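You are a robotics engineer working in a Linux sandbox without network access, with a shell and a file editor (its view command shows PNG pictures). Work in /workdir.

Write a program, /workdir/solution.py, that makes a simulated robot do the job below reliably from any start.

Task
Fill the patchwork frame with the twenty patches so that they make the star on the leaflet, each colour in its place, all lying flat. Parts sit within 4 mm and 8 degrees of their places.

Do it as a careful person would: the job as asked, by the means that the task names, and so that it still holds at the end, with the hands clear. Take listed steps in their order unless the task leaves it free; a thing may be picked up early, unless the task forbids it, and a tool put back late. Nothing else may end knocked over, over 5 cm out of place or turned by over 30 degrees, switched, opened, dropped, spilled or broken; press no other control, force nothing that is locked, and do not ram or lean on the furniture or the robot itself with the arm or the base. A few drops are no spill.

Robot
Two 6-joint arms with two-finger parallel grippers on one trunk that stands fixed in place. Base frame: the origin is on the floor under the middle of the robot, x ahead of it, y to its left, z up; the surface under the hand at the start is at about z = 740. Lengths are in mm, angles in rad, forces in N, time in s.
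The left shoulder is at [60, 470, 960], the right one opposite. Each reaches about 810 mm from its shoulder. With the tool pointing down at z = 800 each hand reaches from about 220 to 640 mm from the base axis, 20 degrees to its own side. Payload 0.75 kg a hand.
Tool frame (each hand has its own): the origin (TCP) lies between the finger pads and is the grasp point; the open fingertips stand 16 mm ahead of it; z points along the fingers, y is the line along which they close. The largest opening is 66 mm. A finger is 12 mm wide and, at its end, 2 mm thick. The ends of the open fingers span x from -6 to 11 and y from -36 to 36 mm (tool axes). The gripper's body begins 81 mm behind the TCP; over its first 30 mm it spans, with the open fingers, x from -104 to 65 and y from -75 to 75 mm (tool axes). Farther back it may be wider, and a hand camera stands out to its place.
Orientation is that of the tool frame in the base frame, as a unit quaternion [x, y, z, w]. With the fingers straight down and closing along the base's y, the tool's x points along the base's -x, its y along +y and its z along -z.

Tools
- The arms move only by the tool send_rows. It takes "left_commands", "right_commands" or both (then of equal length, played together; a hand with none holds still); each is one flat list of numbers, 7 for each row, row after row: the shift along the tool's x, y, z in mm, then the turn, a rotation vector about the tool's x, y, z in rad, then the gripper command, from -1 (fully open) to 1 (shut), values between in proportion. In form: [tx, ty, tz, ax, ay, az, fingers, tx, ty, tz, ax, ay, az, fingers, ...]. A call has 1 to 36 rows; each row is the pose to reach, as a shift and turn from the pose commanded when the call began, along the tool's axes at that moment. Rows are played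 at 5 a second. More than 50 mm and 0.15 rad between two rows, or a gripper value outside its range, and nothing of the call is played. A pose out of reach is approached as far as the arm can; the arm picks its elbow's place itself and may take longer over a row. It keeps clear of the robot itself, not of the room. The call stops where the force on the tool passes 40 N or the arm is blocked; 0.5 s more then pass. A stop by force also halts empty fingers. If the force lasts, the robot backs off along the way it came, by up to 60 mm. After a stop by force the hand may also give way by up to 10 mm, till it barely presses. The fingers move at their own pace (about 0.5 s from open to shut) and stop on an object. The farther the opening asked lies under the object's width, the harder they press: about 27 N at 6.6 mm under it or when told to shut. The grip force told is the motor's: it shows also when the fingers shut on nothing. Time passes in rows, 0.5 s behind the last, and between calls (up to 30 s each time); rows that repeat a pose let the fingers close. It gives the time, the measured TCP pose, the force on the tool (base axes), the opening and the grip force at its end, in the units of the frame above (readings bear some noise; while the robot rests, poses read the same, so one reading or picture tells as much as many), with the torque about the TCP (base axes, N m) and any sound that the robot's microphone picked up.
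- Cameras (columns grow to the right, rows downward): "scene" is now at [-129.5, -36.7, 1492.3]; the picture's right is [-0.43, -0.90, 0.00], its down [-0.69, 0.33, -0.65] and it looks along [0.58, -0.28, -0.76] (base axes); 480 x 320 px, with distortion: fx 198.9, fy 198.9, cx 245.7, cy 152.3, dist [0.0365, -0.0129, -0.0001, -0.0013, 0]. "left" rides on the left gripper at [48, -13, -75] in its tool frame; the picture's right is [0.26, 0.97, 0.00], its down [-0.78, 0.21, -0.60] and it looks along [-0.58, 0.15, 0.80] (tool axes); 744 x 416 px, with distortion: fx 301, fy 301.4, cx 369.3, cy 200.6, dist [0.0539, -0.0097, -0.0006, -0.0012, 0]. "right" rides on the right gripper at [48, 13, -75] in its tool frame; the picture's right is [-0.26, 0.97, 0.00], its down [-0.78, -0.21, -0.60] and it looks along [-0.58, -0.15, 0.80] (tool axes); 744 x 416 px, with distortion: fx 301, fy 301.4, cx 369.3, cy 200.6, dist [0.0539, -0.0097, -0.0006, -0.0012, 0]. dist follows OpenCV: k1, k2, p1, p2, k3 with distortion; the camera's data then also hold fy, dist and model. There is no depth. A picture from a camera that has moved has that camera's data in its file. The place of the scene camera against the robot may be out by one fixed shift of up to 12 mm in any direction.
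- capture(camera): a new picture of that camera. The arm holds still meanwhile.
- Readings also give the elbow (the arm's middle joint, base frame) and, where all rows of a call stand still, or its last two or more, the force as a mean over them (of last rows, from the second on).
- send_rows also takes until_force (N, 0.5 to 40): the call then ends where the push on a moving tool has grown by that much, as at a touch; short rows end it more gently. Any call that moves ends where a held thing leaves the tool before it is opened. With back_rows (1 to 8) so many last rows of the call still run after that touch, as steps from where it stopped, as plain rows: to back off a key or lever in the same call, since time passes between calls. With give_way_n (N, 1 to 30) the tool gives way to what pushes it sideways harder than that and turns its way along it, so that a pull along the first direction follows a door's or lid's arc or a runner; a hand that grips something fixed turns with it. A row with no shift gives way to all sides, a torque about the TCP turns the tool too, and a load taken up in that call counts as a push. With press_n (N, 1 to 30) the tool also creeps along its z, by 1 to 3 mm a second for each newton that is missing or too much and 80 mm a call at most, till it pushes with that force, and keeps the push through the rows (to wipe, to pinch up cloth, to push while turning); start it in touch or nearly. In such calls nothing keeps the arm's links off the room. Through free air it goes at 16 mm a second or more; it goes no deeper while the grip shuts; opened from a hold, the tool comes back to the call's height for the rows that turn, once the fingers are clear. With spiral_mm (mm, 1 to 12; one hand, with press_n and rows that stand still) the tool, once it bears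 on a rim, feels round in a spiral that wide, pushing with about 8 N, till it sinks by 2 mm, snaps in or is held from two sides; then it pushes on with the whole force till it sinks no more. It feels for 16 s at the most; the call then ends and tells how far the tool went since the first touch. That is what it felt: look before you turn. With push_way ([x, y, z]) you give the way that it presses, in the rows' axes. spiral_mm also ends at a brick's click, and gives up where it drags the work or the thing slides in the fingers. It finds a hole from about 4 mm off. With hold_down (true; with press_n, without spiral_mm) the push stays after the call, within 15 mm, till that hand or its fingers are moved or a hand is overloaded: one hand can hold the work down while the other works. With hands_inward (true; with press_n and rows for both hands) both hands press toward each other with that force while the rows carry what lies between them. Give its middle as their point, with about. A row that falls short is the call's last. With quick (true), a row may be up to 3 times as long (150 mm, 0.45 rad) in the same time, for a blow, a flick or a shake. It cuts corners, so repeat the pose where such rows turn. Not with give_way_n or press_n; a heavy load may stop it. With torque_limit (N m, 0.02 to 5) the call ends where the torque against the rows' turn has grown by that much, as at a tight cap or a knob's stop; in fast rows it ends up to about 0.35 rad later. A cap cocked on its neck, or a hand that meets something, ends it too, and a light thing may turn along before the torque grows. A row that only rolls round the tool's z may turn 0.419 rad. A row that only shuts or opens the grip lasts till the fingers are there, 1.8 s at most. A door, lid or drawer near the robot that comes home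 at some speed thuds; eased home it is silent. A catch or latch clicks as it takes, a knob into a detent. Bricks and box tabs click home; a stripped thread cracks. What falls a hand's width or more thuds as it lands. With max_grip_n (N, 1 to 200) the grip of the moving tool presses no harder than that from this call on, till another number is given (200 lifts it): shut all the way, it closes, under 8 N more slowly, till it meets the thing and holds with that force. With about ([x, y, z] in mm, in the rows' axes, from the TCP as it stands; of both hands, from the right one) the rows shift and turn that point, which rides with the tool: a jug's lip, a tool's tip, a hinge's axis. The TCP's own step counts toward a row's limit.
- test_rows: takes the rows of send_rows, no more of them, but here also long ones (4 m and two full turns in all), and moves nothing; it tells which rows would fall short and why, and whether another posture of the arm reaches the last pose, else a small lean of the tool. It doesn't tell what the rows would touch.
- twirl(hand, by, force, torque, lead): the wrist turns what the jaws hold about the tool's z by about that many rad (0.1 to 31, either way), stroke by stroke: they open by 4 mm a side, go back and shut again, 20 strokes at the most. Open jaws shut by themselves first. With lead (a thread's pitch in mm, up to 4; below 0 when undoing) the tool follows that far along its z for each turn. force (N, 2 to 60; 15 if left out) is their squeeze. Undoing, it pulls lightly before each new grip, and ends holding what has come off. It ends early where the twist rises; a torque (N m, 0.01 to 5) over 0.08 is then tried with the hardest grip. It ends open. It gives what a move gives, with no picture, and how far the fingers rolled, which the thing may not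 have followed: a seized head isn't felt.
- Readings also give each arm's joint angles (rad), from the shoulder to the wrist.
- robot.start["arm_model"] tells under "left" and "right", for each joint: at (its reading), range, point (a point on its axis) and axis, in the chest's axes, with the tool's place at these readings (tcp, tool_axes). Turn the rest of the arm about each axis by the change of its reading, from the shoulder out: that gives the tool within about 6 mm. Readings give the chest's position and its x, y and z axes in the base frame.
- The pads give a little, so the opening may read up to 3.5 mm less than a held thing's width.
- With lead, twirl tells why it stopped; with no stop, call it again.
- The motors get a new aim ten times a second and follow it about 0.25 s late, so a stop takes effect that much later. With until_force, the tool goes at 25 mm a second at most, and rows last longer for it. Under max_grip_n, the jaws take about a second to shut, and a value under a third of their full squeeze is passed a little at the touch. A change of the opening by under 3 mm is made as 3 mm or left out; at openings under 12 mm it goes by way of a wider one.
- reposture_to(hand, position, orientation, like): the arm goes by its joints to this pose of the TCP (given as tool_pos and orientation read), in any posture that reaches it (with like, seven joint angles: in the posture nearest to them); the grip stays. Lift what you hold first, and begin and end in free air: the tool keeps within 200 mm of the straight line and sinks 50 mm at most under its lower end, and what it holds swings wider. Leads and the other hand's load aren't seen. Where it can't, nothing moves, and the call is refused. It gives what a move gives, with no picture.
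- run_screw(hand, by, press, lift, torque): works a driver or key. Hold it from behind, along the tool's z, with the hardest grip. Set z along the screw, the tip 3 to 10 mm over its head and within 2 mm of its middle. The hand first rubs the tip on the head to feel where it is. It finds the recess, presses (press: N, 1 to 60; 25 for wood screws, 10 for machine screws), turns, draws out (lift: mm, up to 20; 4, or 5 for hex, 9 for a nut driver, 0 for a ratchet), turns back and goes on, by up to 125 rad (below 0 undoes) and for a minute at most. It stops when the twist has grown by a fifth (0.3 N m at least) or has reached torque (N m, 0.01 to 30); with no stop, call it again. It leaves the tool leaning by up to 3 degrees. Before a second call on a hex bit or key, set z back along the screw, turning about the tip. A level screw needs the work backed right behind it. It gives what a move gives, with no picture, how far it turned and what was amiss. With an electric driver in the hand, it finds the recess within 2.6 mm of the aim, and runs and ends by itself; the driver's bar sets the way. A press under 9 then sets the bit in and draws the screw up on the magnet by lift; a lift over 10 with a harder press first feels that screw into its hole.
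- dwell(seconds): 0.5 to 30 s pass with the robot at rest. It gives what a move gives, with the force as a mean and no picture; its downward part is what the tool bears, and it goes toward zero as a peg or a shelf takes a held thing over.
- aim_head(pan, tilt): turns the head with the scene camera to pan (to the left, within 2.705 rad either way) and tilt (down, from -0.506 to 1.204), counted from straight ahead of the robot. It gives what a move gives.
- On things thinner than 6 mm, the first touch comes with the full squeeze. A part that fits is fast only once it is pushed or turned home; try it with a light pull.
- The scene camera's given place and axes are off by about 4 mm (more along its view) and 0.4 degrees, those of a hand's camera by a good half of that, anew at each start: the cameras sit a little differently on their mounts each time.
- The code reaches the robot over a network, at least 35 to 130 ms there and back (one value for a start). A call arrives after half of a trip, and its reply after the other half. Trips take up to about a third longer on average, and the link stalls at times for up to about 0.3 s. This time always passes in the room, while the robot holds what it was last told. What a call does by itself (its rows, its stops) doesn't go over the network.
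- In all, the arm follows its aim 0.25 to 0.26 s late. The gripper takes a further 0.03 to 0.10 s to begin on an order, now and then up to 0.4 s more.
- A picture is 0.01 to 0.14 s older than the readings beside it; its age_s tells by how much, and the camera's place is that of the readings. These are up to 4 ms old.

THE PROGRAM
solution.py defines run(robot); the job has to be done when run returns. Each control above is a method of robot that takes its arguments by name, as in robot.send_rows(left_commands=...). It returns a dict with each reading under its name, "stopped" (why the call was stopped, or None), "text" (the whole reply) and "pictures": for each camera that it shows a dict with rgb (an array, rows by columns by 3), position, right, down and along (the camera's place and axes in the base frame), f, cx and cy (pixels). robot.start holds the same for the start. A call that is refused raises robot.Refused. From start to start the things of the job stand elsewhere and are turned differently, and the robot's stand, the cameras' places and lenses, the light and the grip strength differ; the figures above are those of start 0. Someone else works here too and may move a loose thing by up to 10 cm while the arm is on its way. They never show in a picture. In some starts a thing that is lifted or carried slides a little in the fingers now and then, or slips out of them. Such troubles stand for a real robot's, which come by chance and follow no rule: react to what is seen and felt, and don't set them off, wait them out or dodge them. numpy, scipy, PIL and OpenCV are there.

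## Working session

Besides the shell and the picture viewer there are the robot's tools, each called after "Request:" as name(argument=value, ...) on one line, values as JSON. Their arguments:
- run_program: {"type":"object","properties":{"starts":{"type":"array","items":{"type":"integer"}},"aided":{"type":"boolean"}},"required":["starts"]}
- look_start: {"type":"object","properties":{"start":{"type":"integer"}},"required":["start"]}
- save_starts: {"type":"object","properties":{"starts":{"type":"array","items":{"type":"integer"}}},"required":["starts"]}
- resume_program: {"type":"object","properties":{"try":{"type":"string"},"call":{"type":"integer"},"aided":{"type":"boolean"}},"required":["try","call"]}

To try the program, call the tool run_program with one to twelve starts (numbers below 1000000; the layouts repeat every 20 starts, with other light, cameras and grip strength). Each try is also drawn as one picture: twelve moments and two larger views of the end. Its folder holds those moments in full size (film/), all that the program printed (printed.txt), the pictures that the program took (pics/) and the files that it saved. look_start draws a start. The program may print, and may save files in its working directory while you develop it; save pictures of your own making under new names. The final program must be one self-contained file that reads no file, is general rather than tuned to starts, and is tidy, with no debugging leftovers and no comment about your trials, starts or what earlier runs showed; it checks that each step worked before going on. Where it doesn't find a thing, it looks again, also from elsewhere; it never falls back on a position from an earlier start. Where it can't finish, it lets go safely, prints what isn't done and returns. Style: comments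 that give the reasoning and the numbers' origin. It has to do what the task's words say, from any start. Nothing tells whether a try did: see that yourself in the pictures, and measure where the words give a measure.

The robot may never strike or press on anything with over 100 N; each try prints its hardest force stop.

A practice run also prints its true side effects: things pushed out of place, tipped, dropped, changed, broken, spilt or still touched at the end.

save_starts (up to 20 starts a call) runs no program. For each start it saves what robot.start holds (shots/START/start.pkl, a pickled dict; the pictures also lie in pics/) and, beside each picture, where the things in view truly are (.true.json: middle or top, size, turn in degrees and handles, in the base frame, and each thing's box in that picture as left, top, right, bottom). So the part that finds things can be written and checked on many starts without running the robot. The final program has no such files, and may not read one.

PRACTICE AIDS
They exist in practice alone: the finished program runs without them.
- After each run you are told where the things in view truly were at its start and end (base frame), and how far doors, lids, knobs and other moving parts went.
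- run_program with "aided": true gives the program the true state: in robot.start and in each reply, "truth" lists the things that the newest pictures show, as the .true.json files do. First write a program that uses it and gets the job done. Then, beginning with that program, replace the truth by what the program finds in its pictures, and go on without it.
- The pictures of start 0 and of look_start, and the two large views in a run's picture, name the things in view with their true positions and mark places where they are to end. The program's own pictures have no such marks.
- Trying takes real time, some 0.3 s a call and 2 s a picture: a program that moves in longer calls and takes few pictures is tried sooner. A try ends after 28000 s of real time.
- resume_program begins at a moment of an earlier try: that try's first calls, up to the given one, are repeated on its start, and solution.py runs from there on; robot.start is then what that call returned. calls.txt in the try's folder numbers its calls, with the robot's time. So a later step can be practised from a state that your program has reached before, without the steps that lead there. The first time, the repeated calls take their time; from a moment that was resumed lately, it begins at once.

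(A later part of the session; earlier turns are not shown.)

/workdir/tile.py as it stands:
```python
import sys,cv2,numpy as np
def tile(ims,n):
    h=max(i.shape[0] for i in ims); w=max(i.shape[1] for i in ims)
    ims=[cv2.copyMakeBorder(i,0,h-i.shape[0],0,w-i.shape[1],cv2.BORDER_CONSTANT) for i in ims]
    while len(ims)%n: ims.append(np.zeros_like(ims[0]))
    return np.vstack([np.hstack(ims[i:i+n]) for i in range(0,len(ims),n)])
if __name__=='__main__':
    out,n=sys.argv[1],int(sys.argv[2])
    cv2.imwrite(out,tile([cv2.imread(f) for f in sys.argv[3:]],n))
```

View /workdir/runs/017_start5/film.png

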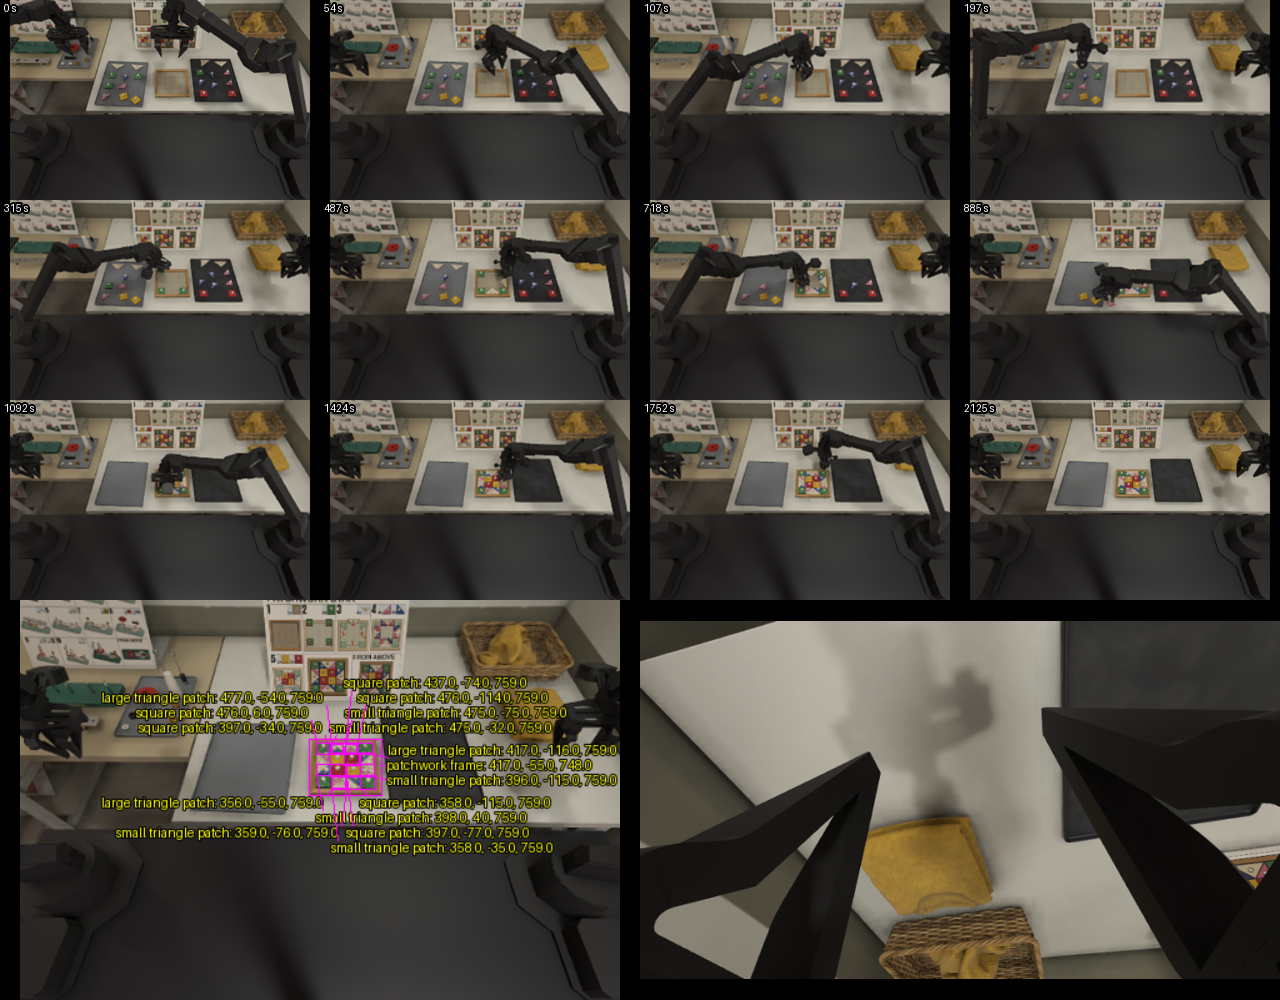

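```bash
cd /workdir && cat src/dev.py lib.py && sed -n 1,12p runs/017_start5/dev.txt | cut -c1-200; grep -n "" runs/017_start5/dev.txt | awk -F: '$2+0>=480 && $2+0<=760' | cut -d: -f2- | grep -v nudge | cut -c1-170 | head -120
```

```text
import pickle, time, builtins, traceback
_f=open('dev.txt','w',buffering=1)
np.set_printoptions(precision=1,suppress=True,linewidth=220)
class Spy:
    """development only: records every call"""
    def __init__(s,robot): s._r=robot; s.start=robot.start; s.Refused=robot.Refused; s.log=[('start',{},robot.start)]; s.t=0; s.pics=0; s.truth=None
    def __getattr__(s,n):
        f=getattr(s._r,n)
        def g(**kw):
            r=f(**kw); k=dict(r); s.t=r.get('time',s.t)
            if r.get('truth'): s.truth=r['truth']
            if k.get('pictures'):
                s.pics+=1; k['pictures']={c:{**p,'rgb':s.pics} for c,p in k['pictures'].items()}
            s.log.append((n,kw,k))
            if r.get('stopped'): say('STOPPED',r['stopped'])
            return r
        return g
SPY=[None]; EV=[]
def say(*a): builtins.print('%4d %5.0f'%(len(SPY[0].log)-1,SPY[0].t),*a,file=_f)
def xyzw(m): return np.r_[m[:3,3],np.degrees(yaw_of(m))]
def snap(job): return dict(frame=job.frame,patches=[(p.kind.name,p.place.copy()) for p in job.patches],held=job.patches.index(job.held) if job.held in job.patches else None,in_hand=job.in_hand,cal={h.side:(h.offset,h.mount,np.median(h.whites,axis=0)) for h in job.hands},table=job.table.__dict__ if job.table and not EV else None)
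def hook(cls,name,before=None,after=None):
    f=getattr(cls,name)
    def g(s,*a,**k):
        st=before(s,*a,**k) if before else None
        try: r=f(s,*a,**k)
        except (Setback,Stopped,Impossible) as e:
            if not getattr(e,'told',0): e.told=1; say('!!',name,repr(e))
            raise
        if after: after(s,r,st,*a,**k)
        return r
    setattr(cls,name,g)
_fp=track_patch; _ff=fit_frame; LAST={}
def track_patch(picture,kind,prior,sigma,solids):
    f=_fp(picture,kind,prior,sigma,solids); LAST['p']=(f,prior); return f
def fit_frame(picture,prior,sigma,reaches,solids=()):
    f=_ff(picture,prior,sigma,reaches,solids); LAST['f']=(f,prior); return f
def fs(k):
    f,prior=LAST[k]; return '%.2f/%d d%s'%(f.share,f.hits,difference(prior,f.place)*[1,1,1,57.3,57.3,57.3])
def _survey(j,r,st):
    say('survey',xyzw(j.frame),[sum(p.kind is k for p in j.patches) for k in KINDS],*[h.offset*1e3 for h in j.hands]); EV.append((len(SPY[0].log)-1,snap(j)))
def _move(j,m):
    y,l=yaw_and_lean(m.grip[:3,:3]); say('== MOVE',m.hand.side,m.patch.kind.name,xyzw(m.patch.place),'->','cell %d'%j.cells.index(m.cell) if m.cell else 'spot',xyzw(m.place),'grip %.0f lean %.0f cost %.1f'%(np.degrees(y),np.degrees(l),m.cost))
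def _refit(j,r,st,pic,patch,sigma):
    if (not r and LAST['p'][0].hits>=20) or not (sigma is SEATED): say('   refit',patch.kind.name,'held' if patch is j.held else 'nb' if sigma is SEATED else '',r,fs('p'))
def _letgo(j,r,patch):
    c=min((c for c in j.cells if c.kind is patch.kind),key=lambda c:patch.distance(j.frame@c.place))
    if patch.distance(j.frame@c.place)<20:
        d=inverse(j.frame)@patch.place; say('   LAID off packed',(d-c.packed)[:3,3],'%.1f deg'%np.degrees(wrap(yaw_of(d)-yaw_of(c.place),patch.kind.period)))
hook(Job,'survey',after=_survey); hook(Job,'carry_out',before=_move); hook(Job,'refit',after=_refit)
hook(Job,'let_go',before=lambda j:j.held,after=_letgo)
hook(Job,'watch_frame',after=lambda j,r,st,*a:say('   frame',fs('f')))
hook(Job,'take',after=lambda j,r,st,*a:say('   picked width',j.hand.width,j.in_hand[:3,3]))
hook(Job,'recover',before=lambda j:say('RECOVER width',j.hand.width)); hook(Job,'hunt',before=lambda j,k,a,r:say('HUNT',k.name,a[:2,3],r),after=lambda j,r,st,*a:say('hunt',r))
hook(Job,'inspect',before=lambda j:say('INSPECT'),after=lambda j,r,st:say('inspect',r,*['%.1f/%.0f'%(d[0],np.degrees(d[1])) for d in [min(deviation(c.kind,p.place,j.frame@c.place) for p in j.patches if p.kind is c.kind) for c in j.cells]]))
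hook(Job,'find_frame_again',before=lambda j:say('FRAME AGAIN',fs('f')),after=lambda j,r,st:say('frame at',xyzw(j.frame)))
hook(Job,'pull_frame',before=lambda j:say('PULL',xyzw(j.frame)))
for _n in ('put_down','confirm','watch_held','insert','next_move'): hook(Job,_n)
JOB=[None]
hook(Job,'do',before=lambda j:JOB.__setitem__(0,j))
hook(Hand,'look',after=lambda h,r,st:EV.append((len(SPY[0].log)-1,snap(JOB[0]))) if EV else None)
def _nudge(h,r,st,target,point,**k):
    say('      nudge',st,'->',(carry(h.tool,point)-carry(target,point)),'%.1f'%np.degrees(log_rot(h.tool[:3,:3]@target[:3,:3].T)[2]),*k.values())
hook(Arm,'nudge',before=lambda h,target,point,**k:carry(h.tool,point)-carry(target,point),after=_nudge)
DR=[]
hook(Arm,'drive',before=lambda h,path,opening=None:(h.q.copy(),h.band.copy(),h.commanded.copy()),after=lambda h,r,st,path,opening=None:DR.append((len(SPY[0].log)-1,h.side,*st,np.array(path),h.q.copy())))
_run=run
def run(robot):
    SPY[0]=robot=Spy(robot); t0=time.time(); c0=time.process_time()
    try: _run(robot)
    except Exception: say(traceback.format_exc()); raise
    finally:
        say('END pics %d real %.0f cpu %.0f'%(robot.pics,time.time()-t0,time.process_time()-c0)); pickle.dump((robot.log,EV),open('log2.pkl','wb')); pickle.dump(DR,open('drives.pkl','wb'))
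import pickle,json,time,glob,types,sys,os
for f in sorted(glob.glob('/workdir/src/[a-z]_*.py')): exec(compile(open(f).read(),f,'exec'))
from tile import tile
np.set_printoptions(precision=2,suppress=True,linewidth=200)
def show(rgb,g=.7): return (255*np.clip(rgb/255.,0,1)**g).astype(np.uint8)[...,::-1].copy()
def grey(m): return cv2.cvtColor((255*np.clip(m,0,1)).astype(np.uint8),cv2.COLOR_GRAY2BGR)
def scene(told):
    p=Picture(told); p.balance(p.table_white(np.array([450,-130]),400)); return p
class Replay:
    def __init__(s,start): s.start=start; s.next=None
    def capture(s,camera): return s.next
def pictures(run,cal=None,tags=None):
    """yields (tag, hand, picture, truth) of a Spy log"""
    log=pickle.load(open(run+'/log.pkl','rb')); R=Replay(log[0][2]); H={s:Hand(R,s) for s in ('right','left')}
    if cal is None: cal=pickle.load(open(run+'/out.pkl','rb'))
    for s,h in H.items():
        if s in cal: h.offset,h.mount,h.white=cal[s]; h.calibrated=True
    for tag,kw,r in log[1:]:
        if 'right_width' in r:
            for h in H.values(): h._read(r)
        if tag.startswith('capture') and kw['camera']!='scene' and (tags is None or tag.split(':')[1] in tags):
            R.next=r; h=H[kw['camera']]; yield tag.split(':')[1],h,h.look(),r.get('truth')
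CAL7={'right':(np.array([17,12,-9,-50,29,19])/1e3,pose(exp_rot([7.2e-3,1.2e-3,.1e-3])@exp_rot(MOUNT['right'][1]),np.array(MOUNT['right'][0])+[-3.1,.07,1.4]),None)}
COLS={'green':(0,255,0),'cream':(255,255,255),'pink':(255,0,255),'blue':(255,128,0),'yellow':(0,255,255),'red':(0,0,255)}
def draw(im,p,kind,place,c=None,w=1):
    for s in (kind.body,KNOB): cv2.polylines(im,[cv2.convexHull((np.clip(p.pixels(carry(place,s.corners)),-3e3,3e3)*16).astype(np.int32))],True,c or COLS[kind.name],w,cv2.LINE_AA,4)
def true_place(t):
    """pose of a patch (my convention) from a truth entry"""
    m=flat_pose(*t['centre'][:2],t['foot_top_z'][0],np.radians(t['yaw'])); n=t['name']
    if n.startswith('large'): return m@flat_pose(0,3.4,0,np.pi/2),LARGE
    if n.startswith('small'): return m@flat_pose(-7.3,-7.3,0,0),SMALL
    return m,SQUARE
FILES=[]
def load(run):
    FILES[:]=sorted((f for f in glob.glob(run+'/pics/*.png') if not os.path.basename(f).startswith('000')),key=lambda f:int(os.path.basename(f).split('_')[0]))
    log,EV=pickle.load(open(run+'/log2.pkl','rb')); return log,dict(EV)
def unpack(r):
    def rgb(x): return cv2.imread(FILES[x-1])[...,::-1].copy() if isinstance(x,int) else cv2.imdecode(x,1) if x.ndim<3 else x
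    r=dict(r); r['pictures']={c:{**p,'rgb':rgb(p['rgb'])} for c,p in r['pictures'].items()}; return r
KIND={k.name:k for k in KINDS}
def picture_at(log,EV,i):
    """hand, picture, snapshot for capture call i"""
    R=Replay(log[0][2]); side=log[i][1]['camera']; h=Hand(R,side); s=EV[i] if i in EV else EV[min(EV)]
    h.offset,h.mount,h.white=s['cal'][side]; h.whites=[h.white]; h.calibrated=True
    h._read([r for _,_,r in log[:i] if side+'_width' in r][-1]); R.next=unpack(log[i][2]); return h,h.look(),s
def shot(log,EV,i,model=True):
    h,p,s=picture_at(log,EV,i); im=show(p.colour*230)
    if model:
        for k,(n,pl) in enumerate(s['patches']):
            if k==s['held']: pl=h.tool@s['in_hand']
            if carry(inverse(p.place),pl[:3,3])[2]>40: draw(im,p,KIND[n],pl)
    cv2.putText(im,str(i),(8,20),0,.6,(0,0,255),2); return im
  79   209 survey [428.  -54.5 748.    0.2] [4, 4, 4, 4, 2, 2] [-31.   -2.   -1.6  61.7 -14.2  10.5] [  8.3   2.2  -7.4 -42.7 -52.8  -2. ]
  79   209 == MOVE left green [473.2 139.2 744.   79.9] -> cell 5 [367.    6.  748.   90.2] grip -0 lean -0 cost 0.0
  81   219    refit green  True 0.97/78 d[ 0.1  0.9 -0.8 -0.1  0.   0.1]
  83   223       nudge [-0.3 -0.3 11.3] -> [0.2 0.3 0.5] 0.0 False
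  84   224    picked width 11.0 [ 3.1  0.  30.2]
  86   227    refit green held True 0.97/46 d[ 0.2  1.1  0.8  0.2  0.1 -0.4]
  89   231    frame 0.78/97 d[-0.8 -0.8 -1.  -0.   0.   0.2]
  89   231    refit green held True 0.98/47 d[-0.  -0.   0.1  0.1  0.2  0.1]
  90   233       nudge [0.4 4.  3.6] -> [ 0.  -1.2  1.2] 0.2 False
  91   234       nudge [ 0.  -1.2  1.2] -> [-0.2  0.9 -0.4] 0.0 True
  92   236       nudge [-0.2  0.9 15.1] -> [ 0.6 -0.1  0.4] -0.1
  93   238       nudge [ 3.9 -3.3  1.9] -> [ 2.2  0.5 -1.4] 0.1 False
 480   970    frame 0.76/74 d[-0.1 -0.1 -0.9  0.   0.1 -0.2]
 480   970    refit red held True 0.82/40 d[ 0.5  0.1 -0.4  0.  -0.   0.2]
 492   988    frame 0.67/84 d[-0.4  0.4 -0.7  0.   0.1  0.6]
 492   988    refit red  True 0.92/69 d[ 0.2 -0.1 -0.7  0.1 -0.1 -0. ]
 492   988    LAID off packed [ 1.4  2.  -0.7] -1.0 deg
 492   988 == MOVE left yellow [314.3 140.5 744.   44.5] -> cell 4 [ 447.4  -31.5  747.3 -178.9] grip -67 lean 20 cost 1.3
 495   997    refit yellow  True 0.94/52 d[-0.1  0.1 -0.9  0.   0.1  0. ]
 498  1002    picked width 11.0 [-4.2  0.  30.4]
 500  1004    refit yellow held True 0.97/42 d[ 1.2  0.   0.5  0.1 -0.1 -0.1]
 503  1012    frame 0.64/62 d[ 0.6 -1.  -1.3  0.  -0.  -0.2]
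 503  1012    refit yellow held True 1.00/42 d[ 0.  -0.1 -0.   0.1 -0.  -0.1]
 515  1029    frame 0.72/87 d[-0.3  0.  -1.3  0.  -0.  -0.2]
 515  1029    refit yellow  True 0.94/55 d[ 0.   0.  -0.2  0.   0.1  0. ]
 515  1029    LAID off packed [ 0.5  0.7 -0.2] 0.8 deg
 515  1029 == MOVE left yellow [335.5 205.4 744.   21.6] -> cell 14 [ 407.   -74.5  746.7 -179.3] grip -45 lean 20 cost 1.9
 517  1036    refit yellow  True 0.99/62 d[ 0.3 -0.1 -0.5 -0.   0.1  0.2]
 522  1044    picked width 11.0 [-3.3  0.  30.4]
 524  1046    refit yellow held True 1.00/44 d[ 1.1  0.6  0.6  0.  -0.  -0. ]
 528  1057    frame 0.90/61 d[ 2.1  1.6 -0.   0.1 -0.   0.2]
 528  1057    refit yellow held True 1.00/44 d[ 0.1 -0.1  0.1  0.1 -0.  -0.1]
 536  1069    frame 0.91/74 d[ 0.1 -0.   0.2  0.  -0.   0. ]
 536  1069    refit yellow  True 0.95/56 d[-0.1  0.3 -2.   0.   0.1  0.1]
 536  1069    LAID off packed [ 0.6  1.3 -2. ] 0.0 deg
 536  1069 == MOVE right pink [ 374.2  -25.5  748.2 -179. ] -> cell 13 [ 376.1  -23.9  748.2 -179.1] grip -0 lean -0 cost 0.0
 541  1087    refit pink  True 0.96/75 d[-0.1 -1.9 -0.   0.  -0.  -0.5]
 548  1098    picked width 10.8 [ 2.6  0.  28.6]
 549  1098    refit red nb False 0.44/26 d[-0.2 -2.6 -0.1  0.  -0.  -1. ]
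 549  1098    frame 0.23/6 d[ 0.9  0.7 -0.1 -0.  -0.  -0.1]
 549  1098    refit pink held True 0.81/23 d[-0.6  0.   0.1 -0.  -0.1  1.4]
 555  1106    frame 0.45/25 d[-0.4  1.1 -0.3  0.  -0.  -0.4]
 555  1106    refit pink  True 0.98/71 d[-0.   0.   0.1  0.1 -0.  -0.1]
 555  1106    LAID off packed [1.1 0.6 0.1] -1.1 deg
 555  1106 == MOVE right blue [375.1 -79.9 748.2  90.7] -> cell 12 [377.  -81.5 748.2  90.9] grip -0 lean -0 cost 0.0
 557  1111    refit blue  True 0.97/70 d[-1.5  0.8  0.2 -0.1 -0.1  0. ]
 561  1118    picked width 10.8 [ 2.9  0.  30.1]
 562  1118    frame 0.85/39 d[-1.8 -2.5 -1.2 -0.   0.  -0.1]
 562  1118    refit blue held True 0.97/28 d[-0.9 -0.1 -0.1 -0.  -0.  -0.2]
 567  1124    frame 0.91/85 d[ 0.  -0.3 -1.1  0.1  0.1 -0.4]
 567  1124    refit blue  True 0.84/53 d[ 0.1 -0.   0.2 -0.  -0.1  0.1]
 567  1124    LAID off packed [1.6 2.6 0.1] 0.9 deg
 567  1124 == MOVE right cream [ 427.8 -116.5  747.   -89.6] -> cell 16 [ 428.2 -118.8  746.8  -89.7] grip -0 lean -0 cost 0.0
 570  1132    refit cream  True 0.94/27 d[-0.1  0.3  0.3 -0.2 -0.1  0.2]
 575  1141    picked width 11.0 [ 2.4  0.  28.9]
 576  1141    frame 0.48/20 d[ 1.3  0.6 -0.1  0.  -0.   0.2]
 576  1141    refit cream held True 1.00/10 d[ 0.8  1.   0.3 -0.1 -0.1  2.1]
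 581  1148    frame 0.55/40 d[-1.4  1.8 -0.1 -0.   0.  -0.4]
 581  1148    refit cream  True 1.00/33 d[-0.1  0.   0.3 -0.1 -0.   0.1]
 581  1148    LAID off packed [1.  0.6 0.3] -0.7 deg
 581  1148 == MOVE right blue [375.  -78.9 748.   90.8] -> cell 12 [373.4 -81.6 747.9  89.9] grip -0 lean -0 cost 0.0
 584  1156    refit blue  True 0.89/55 d[-3.3 -0.7  0.  -0.  -0.   0.1]
 588  1163    picked width 11.0 [ 2.7  0.  30.6]
 589  1163    frame 0.94/47 d[ 0.6 -1.6 -1.4 -0.1 -0.   0.4]
 589  1163    refit blue held True 0.94/27 d[-0.5  0.7 -0.3  0.2  0.2 -0.8]
 593  1169    frame 0.95/71 d[ 0.  -0.6 -1.4  0.   0.1  0. ]
 593  1169    refit blue  True 0.94/64 d[-0.  -0.   0.5 -0.  -0.1  0. ]
 593  1169    LAID off packed [0.6 1.9 0.4] 1.0 deg
 593  1169 == MOVE right yellow [ 409.2  -70.5  746.5 -179.9] -> cell 14 [ 406.5  -75.9  746.6 -179.7] grip -0 lean -0 cost 0.0
 595  1174    refit yellow  True 0.95/59 d[ 0.3  0.6 -0.6  0.   0.  -0.2]
 598  1179    picked width 11.0 [ 2.6  0.  30.3]
 599  1179    frame 0.61/27 d[ 2.3 -1.1 -0.5 -0.  -0.   0. ]
 599  1179    refit yellow held True 0.96/29 d[-0.  -0.4  0.4 -0.1 -0.   0.1]
 608  1192    frame 0.65/58 d[ 0.1  0.3  0.1  0.  -0.  -0.1]
 608  1192    refit yellow  True 0.96/76 d[ 0.6  0.1 -1.4  0.1 -0.  -0. ]
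 608  1192    LAID off packed [ 0.4  1.  -1.4] 0.1 deg
 608  1192 == MOVE right cream [ 428.  -117.2  748.   -90.5] -> cell 16 [ 429.7 -120.   748.1  -89.8] grip -0 lean -0 cost 0.0
 611  1203    refit cream  True 0.94/27 d[ 0.  -0.4 -0.2 -0.1  0.1  0.8]
 617  1213    picked width 11.0 [ 2.   0.  28.9]
 618  1213    frame 0.38/15 d[ 0.1  0.3  0.1 -0.   0.  -0.1]
 618  1213    refit cream held True 1.00/10 d[ 0.8  1.4 -0.  -0.   0.   3.8]
 627  1225    frame 0.45/33 d[-1.   1.3 -0.   0.  -0.  -0.6]
 627  1225    refit cream  True 1.00/29 d[ 0.   0.   0.  -0.2 -0.1 -0.3]
 627  1225    LAID off packed [-1.1  1.3  0. ] -2.4 deg
 627  1225 == MOVE right red [449.3 -70.7 748.  -90.3] -> cell 19 [449.  -75.4 748.  -90.4] grip -0 lean -0 cost 0.0
 629  1228    refit red  True 0.65/47 d[ 2.6  0.9  0.   0.1 -0.   0.3]
 635  1237    picked width 10.8 [ 2.9  0.  31.3]
 636  1237    frame 0.45/21 d[-0.2 -0.6  0.   0.  -0.  -0. ]
 636  1237    refit red held True 0.76/23 d[ 1.5 -0.  -0.8  0.1  0.  -1.2]
 641  1244    frame 0.43/34 d[-2.2 -0.5 -0.2  0.   0.   0. ]
 641  1244    refit red  True 0.94/58 d[ 0.2  0.1 -1.   0.1 -0.   0.5]
 641  1244    LAID off packed [ 1.7  3.  -1. ] 0.4 deg
 641  1244 == MOVE right yellow [409.4 -75.9 747.7 179.5] -> cell 14 [405.5 -75.6 747.8 179.6] grip -0 lean -0 cost 0.0
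 644  1256    refit yellow  True 0.95/60 d[ 0.8 -0.1 -1.2  0.1  0.   0.1]
 648  1262    picked width 11.0 [ 2.   0.  29.2]
 649  1262    frame 0.58/22 d[ 2.6  0.7 -0.4  0.  -0.  -0.1]
 649  1262    refit yellow held True 0.96/29 d[-0.4 -0.1  0.1 -0.1  0.1 -0.8]
 655  1271    frame 0.81/66 d[-0.1  0.1 -1.9 -0.1 -0.1  0.1]
 655  1271    refit yellow  True 0.94/76 d[ 0.1 -0.  -0.2 -0.  -0.  -0. ]
 655  1271    LAID off packed [ 0.2  1.8 -0.2] 0.5 deg
 655  1271 == MOVE right pink [374.9 -23.7 746.  179.2] -> cell 13 [373.4 -25.8 746.  179.6] grip -0 lean -0 cost 0.0
 657  1273    refit pink  True 0.98/71 d[-1.3  1.5  0.2  0.  -0.1 -0.4]
 661  1280    picked width 11.0 [ 2.3  0.  28.9]
 662  1280    frame 0.71/22 d[ 0.  -2.5 -0.2 -0.  -0.   0.1]
 662  1280    refit pink held True 0.86/26 d[-0.  -0.1 -0.4  0.   0.1  0.3]
 666  1285    frame 0.72/50 d[ 0.8 -0.7 -2.1  0.  -0.1 -0.4]
 666  1285    refit pink  True 0.97/71 d[-0.1 -0.   0.5  0.  -0.1  0. ]
 666  1285    LAID off packed [0.6 0.9 0.6] 0.1 deg
 666  1285 == MOVE right red [448.8 -73.6 745.9 -90.5] -> cell 19 [447.4 -76.7 745.9 -90.8] grip -0 lean -0 cost 0.0
 669  1296    refit red  True 0.96/59 d[-0.3 -0.2  0.1  0.  -0.   0.6]
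 674  1305    picked width 11.0 [ 1.7  0.  29.7]
 675  1305    frame 0.66/34 d[-1.   0.5 -0.5  0.   0.   0.1]
 675  1305    refit red held True 0.92/26 d[ 1.3  0.1  0.1  0.   0.1 -0.1]
 681  1313    frame 0.48/39 d[ 0.7  0.6 -0.3  0.   0.  -0.3]
 681  1313    refit red  True 0.94/76 d[ 0.3 -0.  -1.1  0.2 -0.   0.2]
 681  1313    LAID off packed [-1.7  1.1 -1.1] 0.1 deg
 681  1313 == MOVE right pink [481.6 -83.  747.9  -1.7] -> cell 3 [479.2 -84.4 747.7  -1.1] grip -0 lean -8 cost 0.2
 683  1318    refit pink  True 0.92/69 d[-0.4 -0.7  0.4 -0.  -0.1  0.4]
 688  1326    picked width 11.0 [ 4.   0.  29.7]
 689  1326    frame 0.85/28 d[-0.8  0.7 -0.2  0.   0.   0.3]
 689  1326    refit pink held True 0.93/31 d[-0.6  0.3 -0.1 -0.  -0.1 -0.8]
 697  1337    frame 0.81/53 d[-0.4 -0.3  0.1 -0.1 -0.   0.5]
 697  1337    refit pink  True 0.88/55 d[-0.  -0.   0.4 -0.2 -0.2 -0. ]
 697  1337    LAID off packed [-1.1  1.7  0.3] -0.6 deg
 697  1337 INSPECT
 699  1341    frame 0.79/125 d[ 0.7 -1.7 -0.1 -0.   0.   0. ]
 699  1341    refit blue  False 0.00/0 d[0. 0. 0. 0. 0. 0.]
 699  1341    refit green  True 0.96/67 d[ 0.8  0.5 -1.  -0.1  0.1 -0.4]
 699  1341    refit pink  True 0.91/26 d[ 1.  -1.2 -0.4 -0.  -0.1 -0.1]
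 699  1341    refit blue  True 0.97/57 d[-1.4  0.7 -0.1  0.1  0.  -1.2]
 699  1341    refit green  True 0.97/21 d[ 0.4 -2.  -0.2  0.   0.  -0.3]
 699  1341    refit yellow  False 0.00/0 d[0. 0. 0. 0. 0. 0.]
```

```bash
cd /workdir && cat src/b_vision.py
```

```text
# ----------------------------------------------------------------------------
# Pictures and edge fitting
# ----------------------------------------------------------------------------

TABLE_Z = 740.0
# The finger on the tool's +y side, fully shut, as two convex pieces (mm, tool frame),
# triangulated from the hand cameras' pictures at several openings.
FINGER = (np.array([(7.5, 0, 16.3), (-2.5, 0, 16.3), (7.5, 2, 16.3), (-2.5, 2, 16.3),
                    (20.5, 28.5, -45), (-23, 6, -45), (19, 5.5, -45)]),
          np.array([(15, 6, -33), (25, 28, -44), (27, 44, -60), (0, 6, -30), (-42, 6, -60), (0, 60, -60)]))


def finger_pieces(opening):
    return [(piece + [0, opening / 2, 0]) * [1, side, 1] for piece in FINGER for side in (-1, 1)]


def disc(radius):
    return cv2.getStructuringElement(cv2.MORPH_ELLIPSE, (2 * int(radius) + 1,) * 2)


def grow(mask, radius):
    return cv2.dilate(mask.astype(np.uint8), disc(radius)) > 0


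def ramp(value, zero, one):
    return np.clip((value - zero) / (one - zero), 0, 1)


def sample(image, pixels):
    """Bilinear lookup at an array of (column, row); zero outside the image."""
    flat = np.asarray(pixels, np.float32).reshape(len(pixels), -1, 2)
    values = cv2.remap(image.astype(np.float32, copy=False), flat, None, cv2.INTER_LINEAR)
    return values.reshape(np.shape(pixels)[:-1] + image.shape[2:])


def fill_hull(image, pixels, value):
    hull = cv2.convexHull(np.round(np.clip(pixels, -5e3, 5e3) * 16).astype(np.int32))
    cv2.fillConvexPoly(image, hull, value, shift=4)


class Picture:
    """An undistorted picture. `place` is the camera's pose in the base frame and
    `clear` marks the pixels that show the room and not the fingers."""

    def __init__(self, told):
        self.focal = np.array([told["f"], told.get("fy", told["f"])])
        self.centre = np.array([told["cx"], told["cy"]])
        k = np.array([[self.focal[0], 0, self.centre[0]], [0, self.focal[1], self.centre[1]], [0, 0, 1]])
        self.shape = told["rgb"].shape[:2]
        source, _ = cv2.initUndistortRectifyMap(k, np.array(told.get("dist", [0] * 5), float), None, k,
                                                self.shape[::-1], cv2.CV_32FC2)
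        self.rgb = cv2.remap(told["rgb"].astype(np.float32), source, None, cv2.INTER_LINEAR,
                             borderMode=cv2.BORDER_REPLICATE)
        self.clear = ((source > 1) & (source < np.array(self.shape[::-1]) - 2)).all(axis=-1)
        axes = Rotation.from_matrix(np.transpose([told["right"], told["down"], told["along"]]))
        self.place = pose(axes.as_matrix(), told["position"])

    def pixels(self, points, place=None):
        seen = carry(inverse(self.place if place is None else place), points)
        return seen[..., :2] / np.maximum(seen[..., 2:], 1) * self.focal + self.centre

    def on_plane(self, pixels, z):
        flat = (np.asarray(pixels, float) - self.centre) / self.focal
        rays = np.concatenate([flat, np.ones_like(flat[..., :1])], axis=-1) @ self.place[:3, :3].T
        return self.place[:3, 3] + rays * (z - self.place[2, 3]) / np.minimum(rays[..., 2:], -1e-3)

    def hide_fingers(self, mount, opening, margin):
        fingers = np.zeros(self.shape, np.uint8)
        for piece in finger_pieces(opening):
            fill_hull(fingers, self.pixels(piece, mount), 1)
        self.clear &= ~grow(fingers, margin)

    def usable(self, strips):
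        """Along each strip: is the picture clear for 3 px on either side?"""
        clear = sample(self.clear, strips[:, :, 2]) > 0.99
        return clear & shifted(clear, 6) & shifted(clear, -6)

    def table_white(self, middle, radius):
        """The table is the brightest large surface around the work, and nearly neutral."""
        rows, columns = np.mgrid[:self.shape[0]:3, :self.shape[1]:3]
        ground = self.on_plane(np.stack([columns, rows], axis=-1), TABLE_Z)
        near = (np.linalg.norm(ground[..., :2] - middle, axis=-1) < radius) & self.clear[::3, ::3]
        colours = self.rgb[::3, ::3][near if near.sum() > 100 else self.clear[::3, ::3]]
        level = colours.min(axis=1)
        return np.median(colours[level > 0.85 * np.percentile(level, 95)], axis=0)

    def balance(self, white):
        """Colours relative to the table's white. Shade leaves the two log ratios
        nearly as they are; the constant keeps grain in the dark from passing for colour."""
        self.colour = self.rgb / white.astype(np.float32)
        smooth = cv2.GaussianBlur(self.colour, (0, 0), 0.8)
        self.light = smooth.mean(axis=-1)
        logs = np.log(smooth + 0.04)
        self.redness = logs[..., 0] - logs[..., 1]
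        self.blueness = logs[..., 2] - logs[..., 1]
        self.whiteness = logs.min(axis=-1)
        self.likeness = {}

    def pale(self):
        """White, cream, or the cream cloth's pink spots."""
        return (ramp(self.light, 0.3, 0.45) * ramp(np.abs(self.redness - 0.15), 0.35, 0.25)
                * ramp(self.blueness - self.redness, 0.04, 0) * ramp(self.blueness, -0.35, -0.25))

    def wood(self):
        warmth = self.redness - self.blueness
        share = self.redness / np.maximum(warmth, 0.1)
        return (ramp(warmth, 0.35, 0.55) * ramp(warmth, 1.35, 1.15)
                * ramp(share, 0.15, 0.25) * ramp(share, 0.75, 0.6))


def ground_grid(x_range, y_range, step, z):
    x, y = np.meshgrid(np.arange(*x_range, step), np.arange(*y_range, step), indexing="ij")
    return np.stack([x, y, np.full(x.shape, float(z))], axis=-1)


def moved_by(place, change):
    """A pose shifted and turned (six numbers) in its own axes."""
    return place @ pose(exp_rot(change[3:]), change[:3])


def difference(place, other):
    step = inverse(place) @ other
    return np.r_[step[:3, 3], log_rot(step[:3, :3])]


class Solid:
    """A convex body, given by its corners."""

    def __init__(self, corners):
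        self.corners = np.array(corners, float)
        self.planes = np.unique(ConvexHull(self.corners).equations.round(5), axis=0)

    def outline(self, picture, place):
        """The ends of the edges that bound it in a picture, each with its outward direction."""
        pixels = picture.pixels(carry(place, self.corners))
        ring = cv2.convexHull(pixels.astype(np.float32), returnPoints=False)[:, 0]
        ends = [(self.corners[i], self.corners[j]) for i, j in zip(ring, np.roll(ring, 1))]
        return [(a, b, 0.01 * (a + b - 2 * self.corners.mean(axis=0))) for a, b in ends]

    def blocks(self, place, eye, points):
        """Which of the lines of sight from `eye` to `points` pass through it?"""
        first, last = (carry(inverse(place), p) @ self.planes[:, :3].T + self.planes[:, 3] for p in (eye, points))
        crossing = first / np.where(first == last, 1e-9, first - last)
        enters = np.where(first > 0, np.where(last > 0, 1, crossing), 0).max(axis=-1)
        return enters < np.where((last > 0) & (first <= 0), crossing, 1).min(axis=-1)


def in_sight(picture, points, solids):
    """Which points aren't hidden behind any of the (solid, pose) pairs? A body that a
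    point merely touches doesn't count."""
    eye = picture.place[:3, 3]
    short = points + 0.015 * (eye - points)
    visible = np.ones(len(points), bool)
    for solid, place in solids:
        visible &= ~solid.blocks(place, eye, short)
    return visible


class Edges:
    """Points on the model's edges (in the thing's own frame), with the direction of
    the edge and the direction that points out of the thing."""

    def __init__(self, segments, spacing):
        rows = []
        for a, b, outward, kind in segments:
            length = np.linalg.norm(b - a)
            count = max(int(length / spacing), 1)
            rows += [(a + (b - a) * (i + 0.5) / count, (b - a) / length, outward, kind) for i in range(count)]
        self.points, self.along, self.outward, self.kind = (np.array(column) for column in zip(*rows))

    def profiles(self, picture, place, reach):
        """Where each point falls in the picture, its outward normal there, the offsets
        along that normal, and pixels to sample: per point, offset and step along the edge."""
        at = picture.pixels(carry(place, self.points))
        along = picture.pixels(carry(place, self.points + self.along)) - at
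        along /= np.linalg.norm(along, axis=1, keepdims=True) + 1e-9
        normal = along[:, ::-1] * [-1, 1]
        outward = picture.pixels(carry(place, self.points + self.outward)) - at
        normal *= np.sign((outward * normal).sum(axis=1, keepdims=True))
        offsets = np.arange(-reach - 6, reach + 6.1, 0.5)
        strips = (at[:, None, None] + offsets[:, None, None] * normal[:, None, None]
                  + np.arange(-2, 3)[:, None] * along[:, None, None])
        return at, normal, offsets, strips


def shifted(profiles, steps):
    return np.roll(profiles, -steps, axis=1)


def step_response(colours, likeness):
    """High where the colour changes sharply and the thing's own colour lies on the inner
    side only. The colour change alone sets the exact position: it isn't biased by blur."""
    slope = np.linalg.norm(gaussian_filter1d(colours, 2, axis=1, order=1), axis=-1)
    slope /= colours.mean(axis=(1, 2))[:, None] + 0.1
    inner = np.mean([shifted(likeness, -k) for k in range(4, 10)], axis=0)
    outer = np.mean([shifted(likeness, k) for k in range(4, 12)], axis=0)
    return slope / (slope + 0.05) * ramp(inner - outer, 0.1, 0.45), slope


def strongest(response, sharp, offsets, reach):
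    """Offset and strength of each profile's best peak, with a mild liking for near ones."""
    peak = (sharp >= shifted(sharp, 1)) & (sharp > shifted(sharp, -1)) & (np.abs(offsets) <= reach)
    score = np.where(peak, response, 0)
    best, i = (score * (1 - 0.4 * (offsets / reach) ** 2)).argmax(axis=1).clip(1, len(offsets) - 2), np.arange(len(score))
    a, b, c = sharp[i, best - 1], sharp[i, best], sharp[i, best + 1]
    return offsets[best] + 0.25 * (a - c) / np.minimum(a - 2 * b + c, -1e-9), score[i, best]


class Fit:
    """A pose found in one picture, its covariance, the number of edge points that
    agree with it (to 1.2 px or 0.65 mm) and their share, by weight, of those that should be visible."""

    def __init__(self, place, covariance, hits, share):
        self.place, self.covariance, self.hits, self.share = place, covariance, hits, share


def fit_edges(picture, prior, sigma, measure, reaches):
    """Move a pose until the model's edges lie on the picture's, with a shrinking search
    range. `measure(place, reach)` gives model points, their pixels, normals, weights
    and the weight of all the points that were looked at."""
    place = prior
    for reach in reaches:
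        points, found, normal, weight, looked = measure(place, reach)
        if len(points) < 4:
            return Fit(place, np.diag(sigma ** 2), 0, 0.0)
        for scale in np.array([0.6, 0.4, 0.3, 0.2, 0.2, 0.2]) * reach:
            at = picture.pixels(carry(place, points))
            miss = ((found - at) * normal).sum(axis=1)
            slopes = np.stack([((picture.pixels(carry(moved_by(place, 1e-4 * e), points)) - at) * normal).sum(axis=1)
                               for e in np.eye(6)], axis=1) / 1e-4
            # Neighbouring points share their errors, so each counts as one of 1 px at best.
            w = weight / (1 + (miss / scale) ** 2) ** 2 / max(1, scale) ** 2
            covariance = np.linalg.inv(slopes.T @ (slopes * w[:, None]) + np.diag(sigma ** -2))
            place = moved_by(place, covariance @ (slopes.T @ (w * miss) - difference(prior, place) / sigma ** 2))
    distance = np.linalg.norm(carry(place, points) - picture.place[:3, 3], axis=1)
    agree = np.abs(miss) < np.maximum(1.2, 0.65 * picture.focal[0] / distance)
    return Fit(place, covariance, agree.sum(), weight[agree].sum() / looked)


# ----------------------------------------------------------------------------
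# The frame
# ----------------------------------------------------------------------------

# Measured in the hand cameras' pictures (mm). The frame's origin is the middle of its floor.
FLOOR_Z = 748.0
CELL = 40.0
INNER, OUTER, RIM = 80.35, 95.0, 7.3
RIM_EDGE, GRID_LINE = 0, 1


def frame_edges(eye):
    """The rim's outline as seen from `eye` (frame coordinates), and the floor's grid."""
    segments = []
    for quarter in range(4):
        turn = rz(quarter * np.pi / 2)
        out = (turn.T @ eye)[0]
        lines = [(OUTER, RIM if out < OUTER else TABLE_Z - FLOOR_Z, OUTER - 2, 1, RIM_EDGE),
                 (INNER, 0 if out < INNER else RIM, INNER - 2, -1, RIM_EDGE)]
        segments += [(turn @ [x, -half, z], turn @ [x, half, z], turn @ [side, 0, 0], kind)
                     for x, z, half, side, kind in lines]
        if quarter < 2:
            segments += [(turn @ [x, y + 3, 0], turn @ [x, y + CELL - 3, 0], turn[:, 0], GRID_LINE)
                         for x in (-CELL, 0, CELL) for y in np.arange(-2, 2) * CELL]
    return Edges(segments, 3.0)


RIM_BAR = Solid(list(itertools.product((INNER, OUTER), (-OUTER, OUTER), (0, RIM))))


def rim_solids(frame):
    return [(RIM_BAR, frame @ pose(rz(quarter * np.pi / 2))) for quarter in range(4)]


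def search_frame(picture, middle, radius):
    """Slide a square ring over the wood-coloured parts of the picture, seen from above.
    Gives the best pose and how well the visible part of the ring is filled (0 to 1)."""
    step, half = 3.0, 111.0
    grid = ground_grid(middle[0] + np.array([-1, 1]) * (radius + half),
                       middle[1] + np.array([-1, 1]) * (radius + half), step, FLOOR_Z + RIM / 2)
    pixels = picture.pixels(grid)
    clear = sample(picture.clear, pixels)
    wood = sample(picture.wood(), pixels) * clear
    local = ground_grid((-half, half + 1), (-half, half + 1), step, 0)
    best = (-np.inf, None, 0.0)
    for yaw in np.radians(np.arange(-45, 45, 3.0)):
        out = np.abs(local @ rz(yaw)).max(axis=-1)
        ring = ((out > INNER) & (out < OUTER)).astype(np.float32)
        # The very middle doesn't count: the yellow patches there may pass for wood.
        beside = (((out > CELL + 10) & (out < INNER - 10)) | ((out > OUTER + 8) & (out < half))).astype(np.float32)
        on, visible = (cv2.matchTemplate(image, ring / ring.sum(), cv2.TM_CCORR) for image in (wood, clear))
        off = cv2.matchTemplate(wood, beside / beside.sum(), cv2.TM_CCORR)
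        score = on - 0.25 * visible - 2 * off
        i, j = np.unravel_index(score.argmax(), score.shape)
        if score[i, j] > best[0]:
            x, y, _ = grid[i, j] + half
            best = (score[i, j], flat_pose(x, y, FLOOR_Z, yaw), (on[i, j] - 2 * off[i, j]) / max(visible[i, j], 0.3))
    return best[1:]


def fit_frame(picture, prior, sigma, reaches, solids=()):
    layers = np.dstack([picture.colour, picture.wood()])

    def measure(place, reach):
        edges = frame_edges(carry(inverse(place), picture.place[:3, 3]))
        at, normal, offsets, strips = edges.profiles(picture, place, reach)
        profiles = sample(layers, strips).mean(axis=2)
        usable = picture.usable(strips) & in_sight(picture, carry(place, edges.points), solids)[:, None]
        response, sharp = step_response(profiles[..., :3], profiles[..., 3])
        # The grid is thin dark lines; they all look alike, so they join in only at the end.
        dip = gaussian_filter1d(np.log(profiles[..., :3].mean(axis=-1) + 0.03), 2, axis=1, order=2)
        line = (edges.kind == GRID_LINE)[:, None]
        response = np.where(line, np.maximum(dip, 0) / (np.abs(dip) + 0.01) * (profiles[..., 3] < 0.5), response)
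        offset, strength = strongest(response * usable, np.where(line, dip, sharp), offsets, reach)
        looked = usable[:, len(offsets) // 2] & (~line[:, 0] | (reach < 9))
        good = looked & (strength > 0.25)
        weight = np.where(line[:, 0], 1.0, 0.5)
        return (edges.points[good], (at + offset[:, None] * normal)[good], normal[good],
                weight[good], weight[looked].sum())

    return fit_edges(picture, prior, sigma, measure, reaches)


# ----------------------------------------------------------------------------
# The table: trays and leaflet, from the scene camera
# ----------------------------------------------------------------------------

TRAY_Z = 744.0
TRAY_HALF = np.array([157.0, 124.0])
LEAFLET_LEAN = 0.2     # it stands leaning back; mm per mm of height, on the safe side


class Table:
    """Where the trays lie, where the top is bare, and from which x on the leaflet is in the way."""

    STEP = 5.0
    FAR = 780.0      # beyond any reach

    def __init__(self, picture, frame):
        self.grid = ground_grid((100, 1000), (-900, 700), self.STEP, TABLE_Z)
        pixels = picture.pixels(self.grid)
        light, warmth = sample(picture.light, pixels), sample(picture.redness - picture.blueness, pixels)
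        near_frame = np.abs(carry(inverse(frame), self.grid)[..., :2]).max(axis=-1) < OUTER + 15
        self.trays = self._find_trays(light, frame)
        self.bare = (light > 0.75) & ~near_frame
        self.taken = np.zeros_like(self.bare)
        middle = np.mean([tray[1, 3] for tray in self.trays] or [frame[1, 3]])
        self.fence = self._find_leaflet(
            (warmth > 0.12) & (light > 0.3) & ~near_frame & (self.tray_depth(self.grid) < -5)
            & (self.grid[..., 0] > frame[0, 3]) & (np.abs(self.grid[..., 1] - middle) < 320))

    def _find_leaflet(self, warm):
        """Its pictures are warm-coloured areas larger than any patch. Seen on the table's plane they
        begin at its foot, behind a white border of 20 mm; paler pictures add up to 170 mm at a side."""
        _, labels, stats, _ = cv2.connectedComponentsWithStats(warm.astype(np.uint8))
        x, y, _ = self.grid[warm & (stats[labels, cv2.CC_STAT_AREA] * self.STEP ** 2 > 4500)].T
        strips = self.grid[0, :, 1]
        if not len(x):
            return np.full(len(strips), self.FAR)
        foot, slope = max(((x - slope * (y - y.mean())).min(), slope) for slope in np.arange(-0.3, 0.31, 0.02))
        beside = np.maximum(y.min() - strips, strips - y.max()) > 170
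        return np.where(beside, self.FAR, foot - 20 + slope * (strips - y.mean()))

    def _find_trays(self, light, frame):
        """One on each side of the frame: a rectangle whose four sides are all darker within than without."""
        local = ground_grid((-200, 201), (-200, 201), self.STEP, 0)
        found = {}
        for yaw in np.radians(np.arange(-16, 17, 1.0)):
            turned, score = (local @ rz(yaw))[..., :2], 0
            for axis, sign in itertools.product((0, 1), (-1, 1)):
                out = sign * turned[..., axis] - TRAY_HALF[axis]
                side = out * np.exp(-(out / 9) ** 2) * (np.abs(turned[..., 1 - axis]) < TRAY_HALF[1 - axis] - 10)
                contrast = cv2.filter2D(light, -1, 2 * side / np.abs(side).sum())
                score = score + np.sqrt(np.maximum(contrast, 0))
            for sign in (-1, 1):
                beside = (np.abs(self.grid[..., :2] - frame[:2, 3] - [0, sign * 260]) < [200, 150]).all(axis=-1)
                at = np.unravel_index(np.where(beside, score, 0).argmax(), score.shape)
                if score[at] > found.get(sign, (0.8,))[0]:
                    found[sign] = score[at], flat_pose(*self.grid[at][:2], TRAY_Z, yaw)
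        return [tray for _, tray in found.values()]

    def tray_depth(self, points):
        """How far points lie inside a tray's outline; negative outside."""
        return np.max([(TRAY_HALF - np.abs(carry(inverse(tray), points)[..., :2])).min(axis=-1)
                       for tray in self.trays] or [np.full(np.shape(points)[:-1], -1e3)], axis=0)

    def level(self, point):
        return TRAY_Z if self.tray_depth(point) > 0 else TABLE_Z

    def cell_of(self, points):
        """Column and row in the grid, as `sample` takes them."""
        return (np.asarray(points)[..., 1::-1] - self.grid[0, 0, 1::-1]) / self.STEP

    def make_room(self, place):
        """Where a patch lies, the leaflet doesn't stand."""
        beside = np.abs(self.grid[0, :, 1] - place[1, 3]) < 50
        self.fence[beside] = np.maximum(self.fence[beside], place[0, 3] + 30)

    def keep_off(self, place):
        """Something may lie there that isn't known as a patch."""
        self.taken |= np.linalg.norm(self.grid[..., :2] - place[:2, 3], axis=-1) < 35

    def room(self, points):
        """How far points lie in front of the leaflet."""
        strip = np.clip(self.cell_of(points)[..., 0], 0, len(self.fence) - 1).astype(int)
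        return self.fence[strip] + LEAFLET_LEAN * (points[..., 2] - TABLE_Z) - points[..., 0]
```

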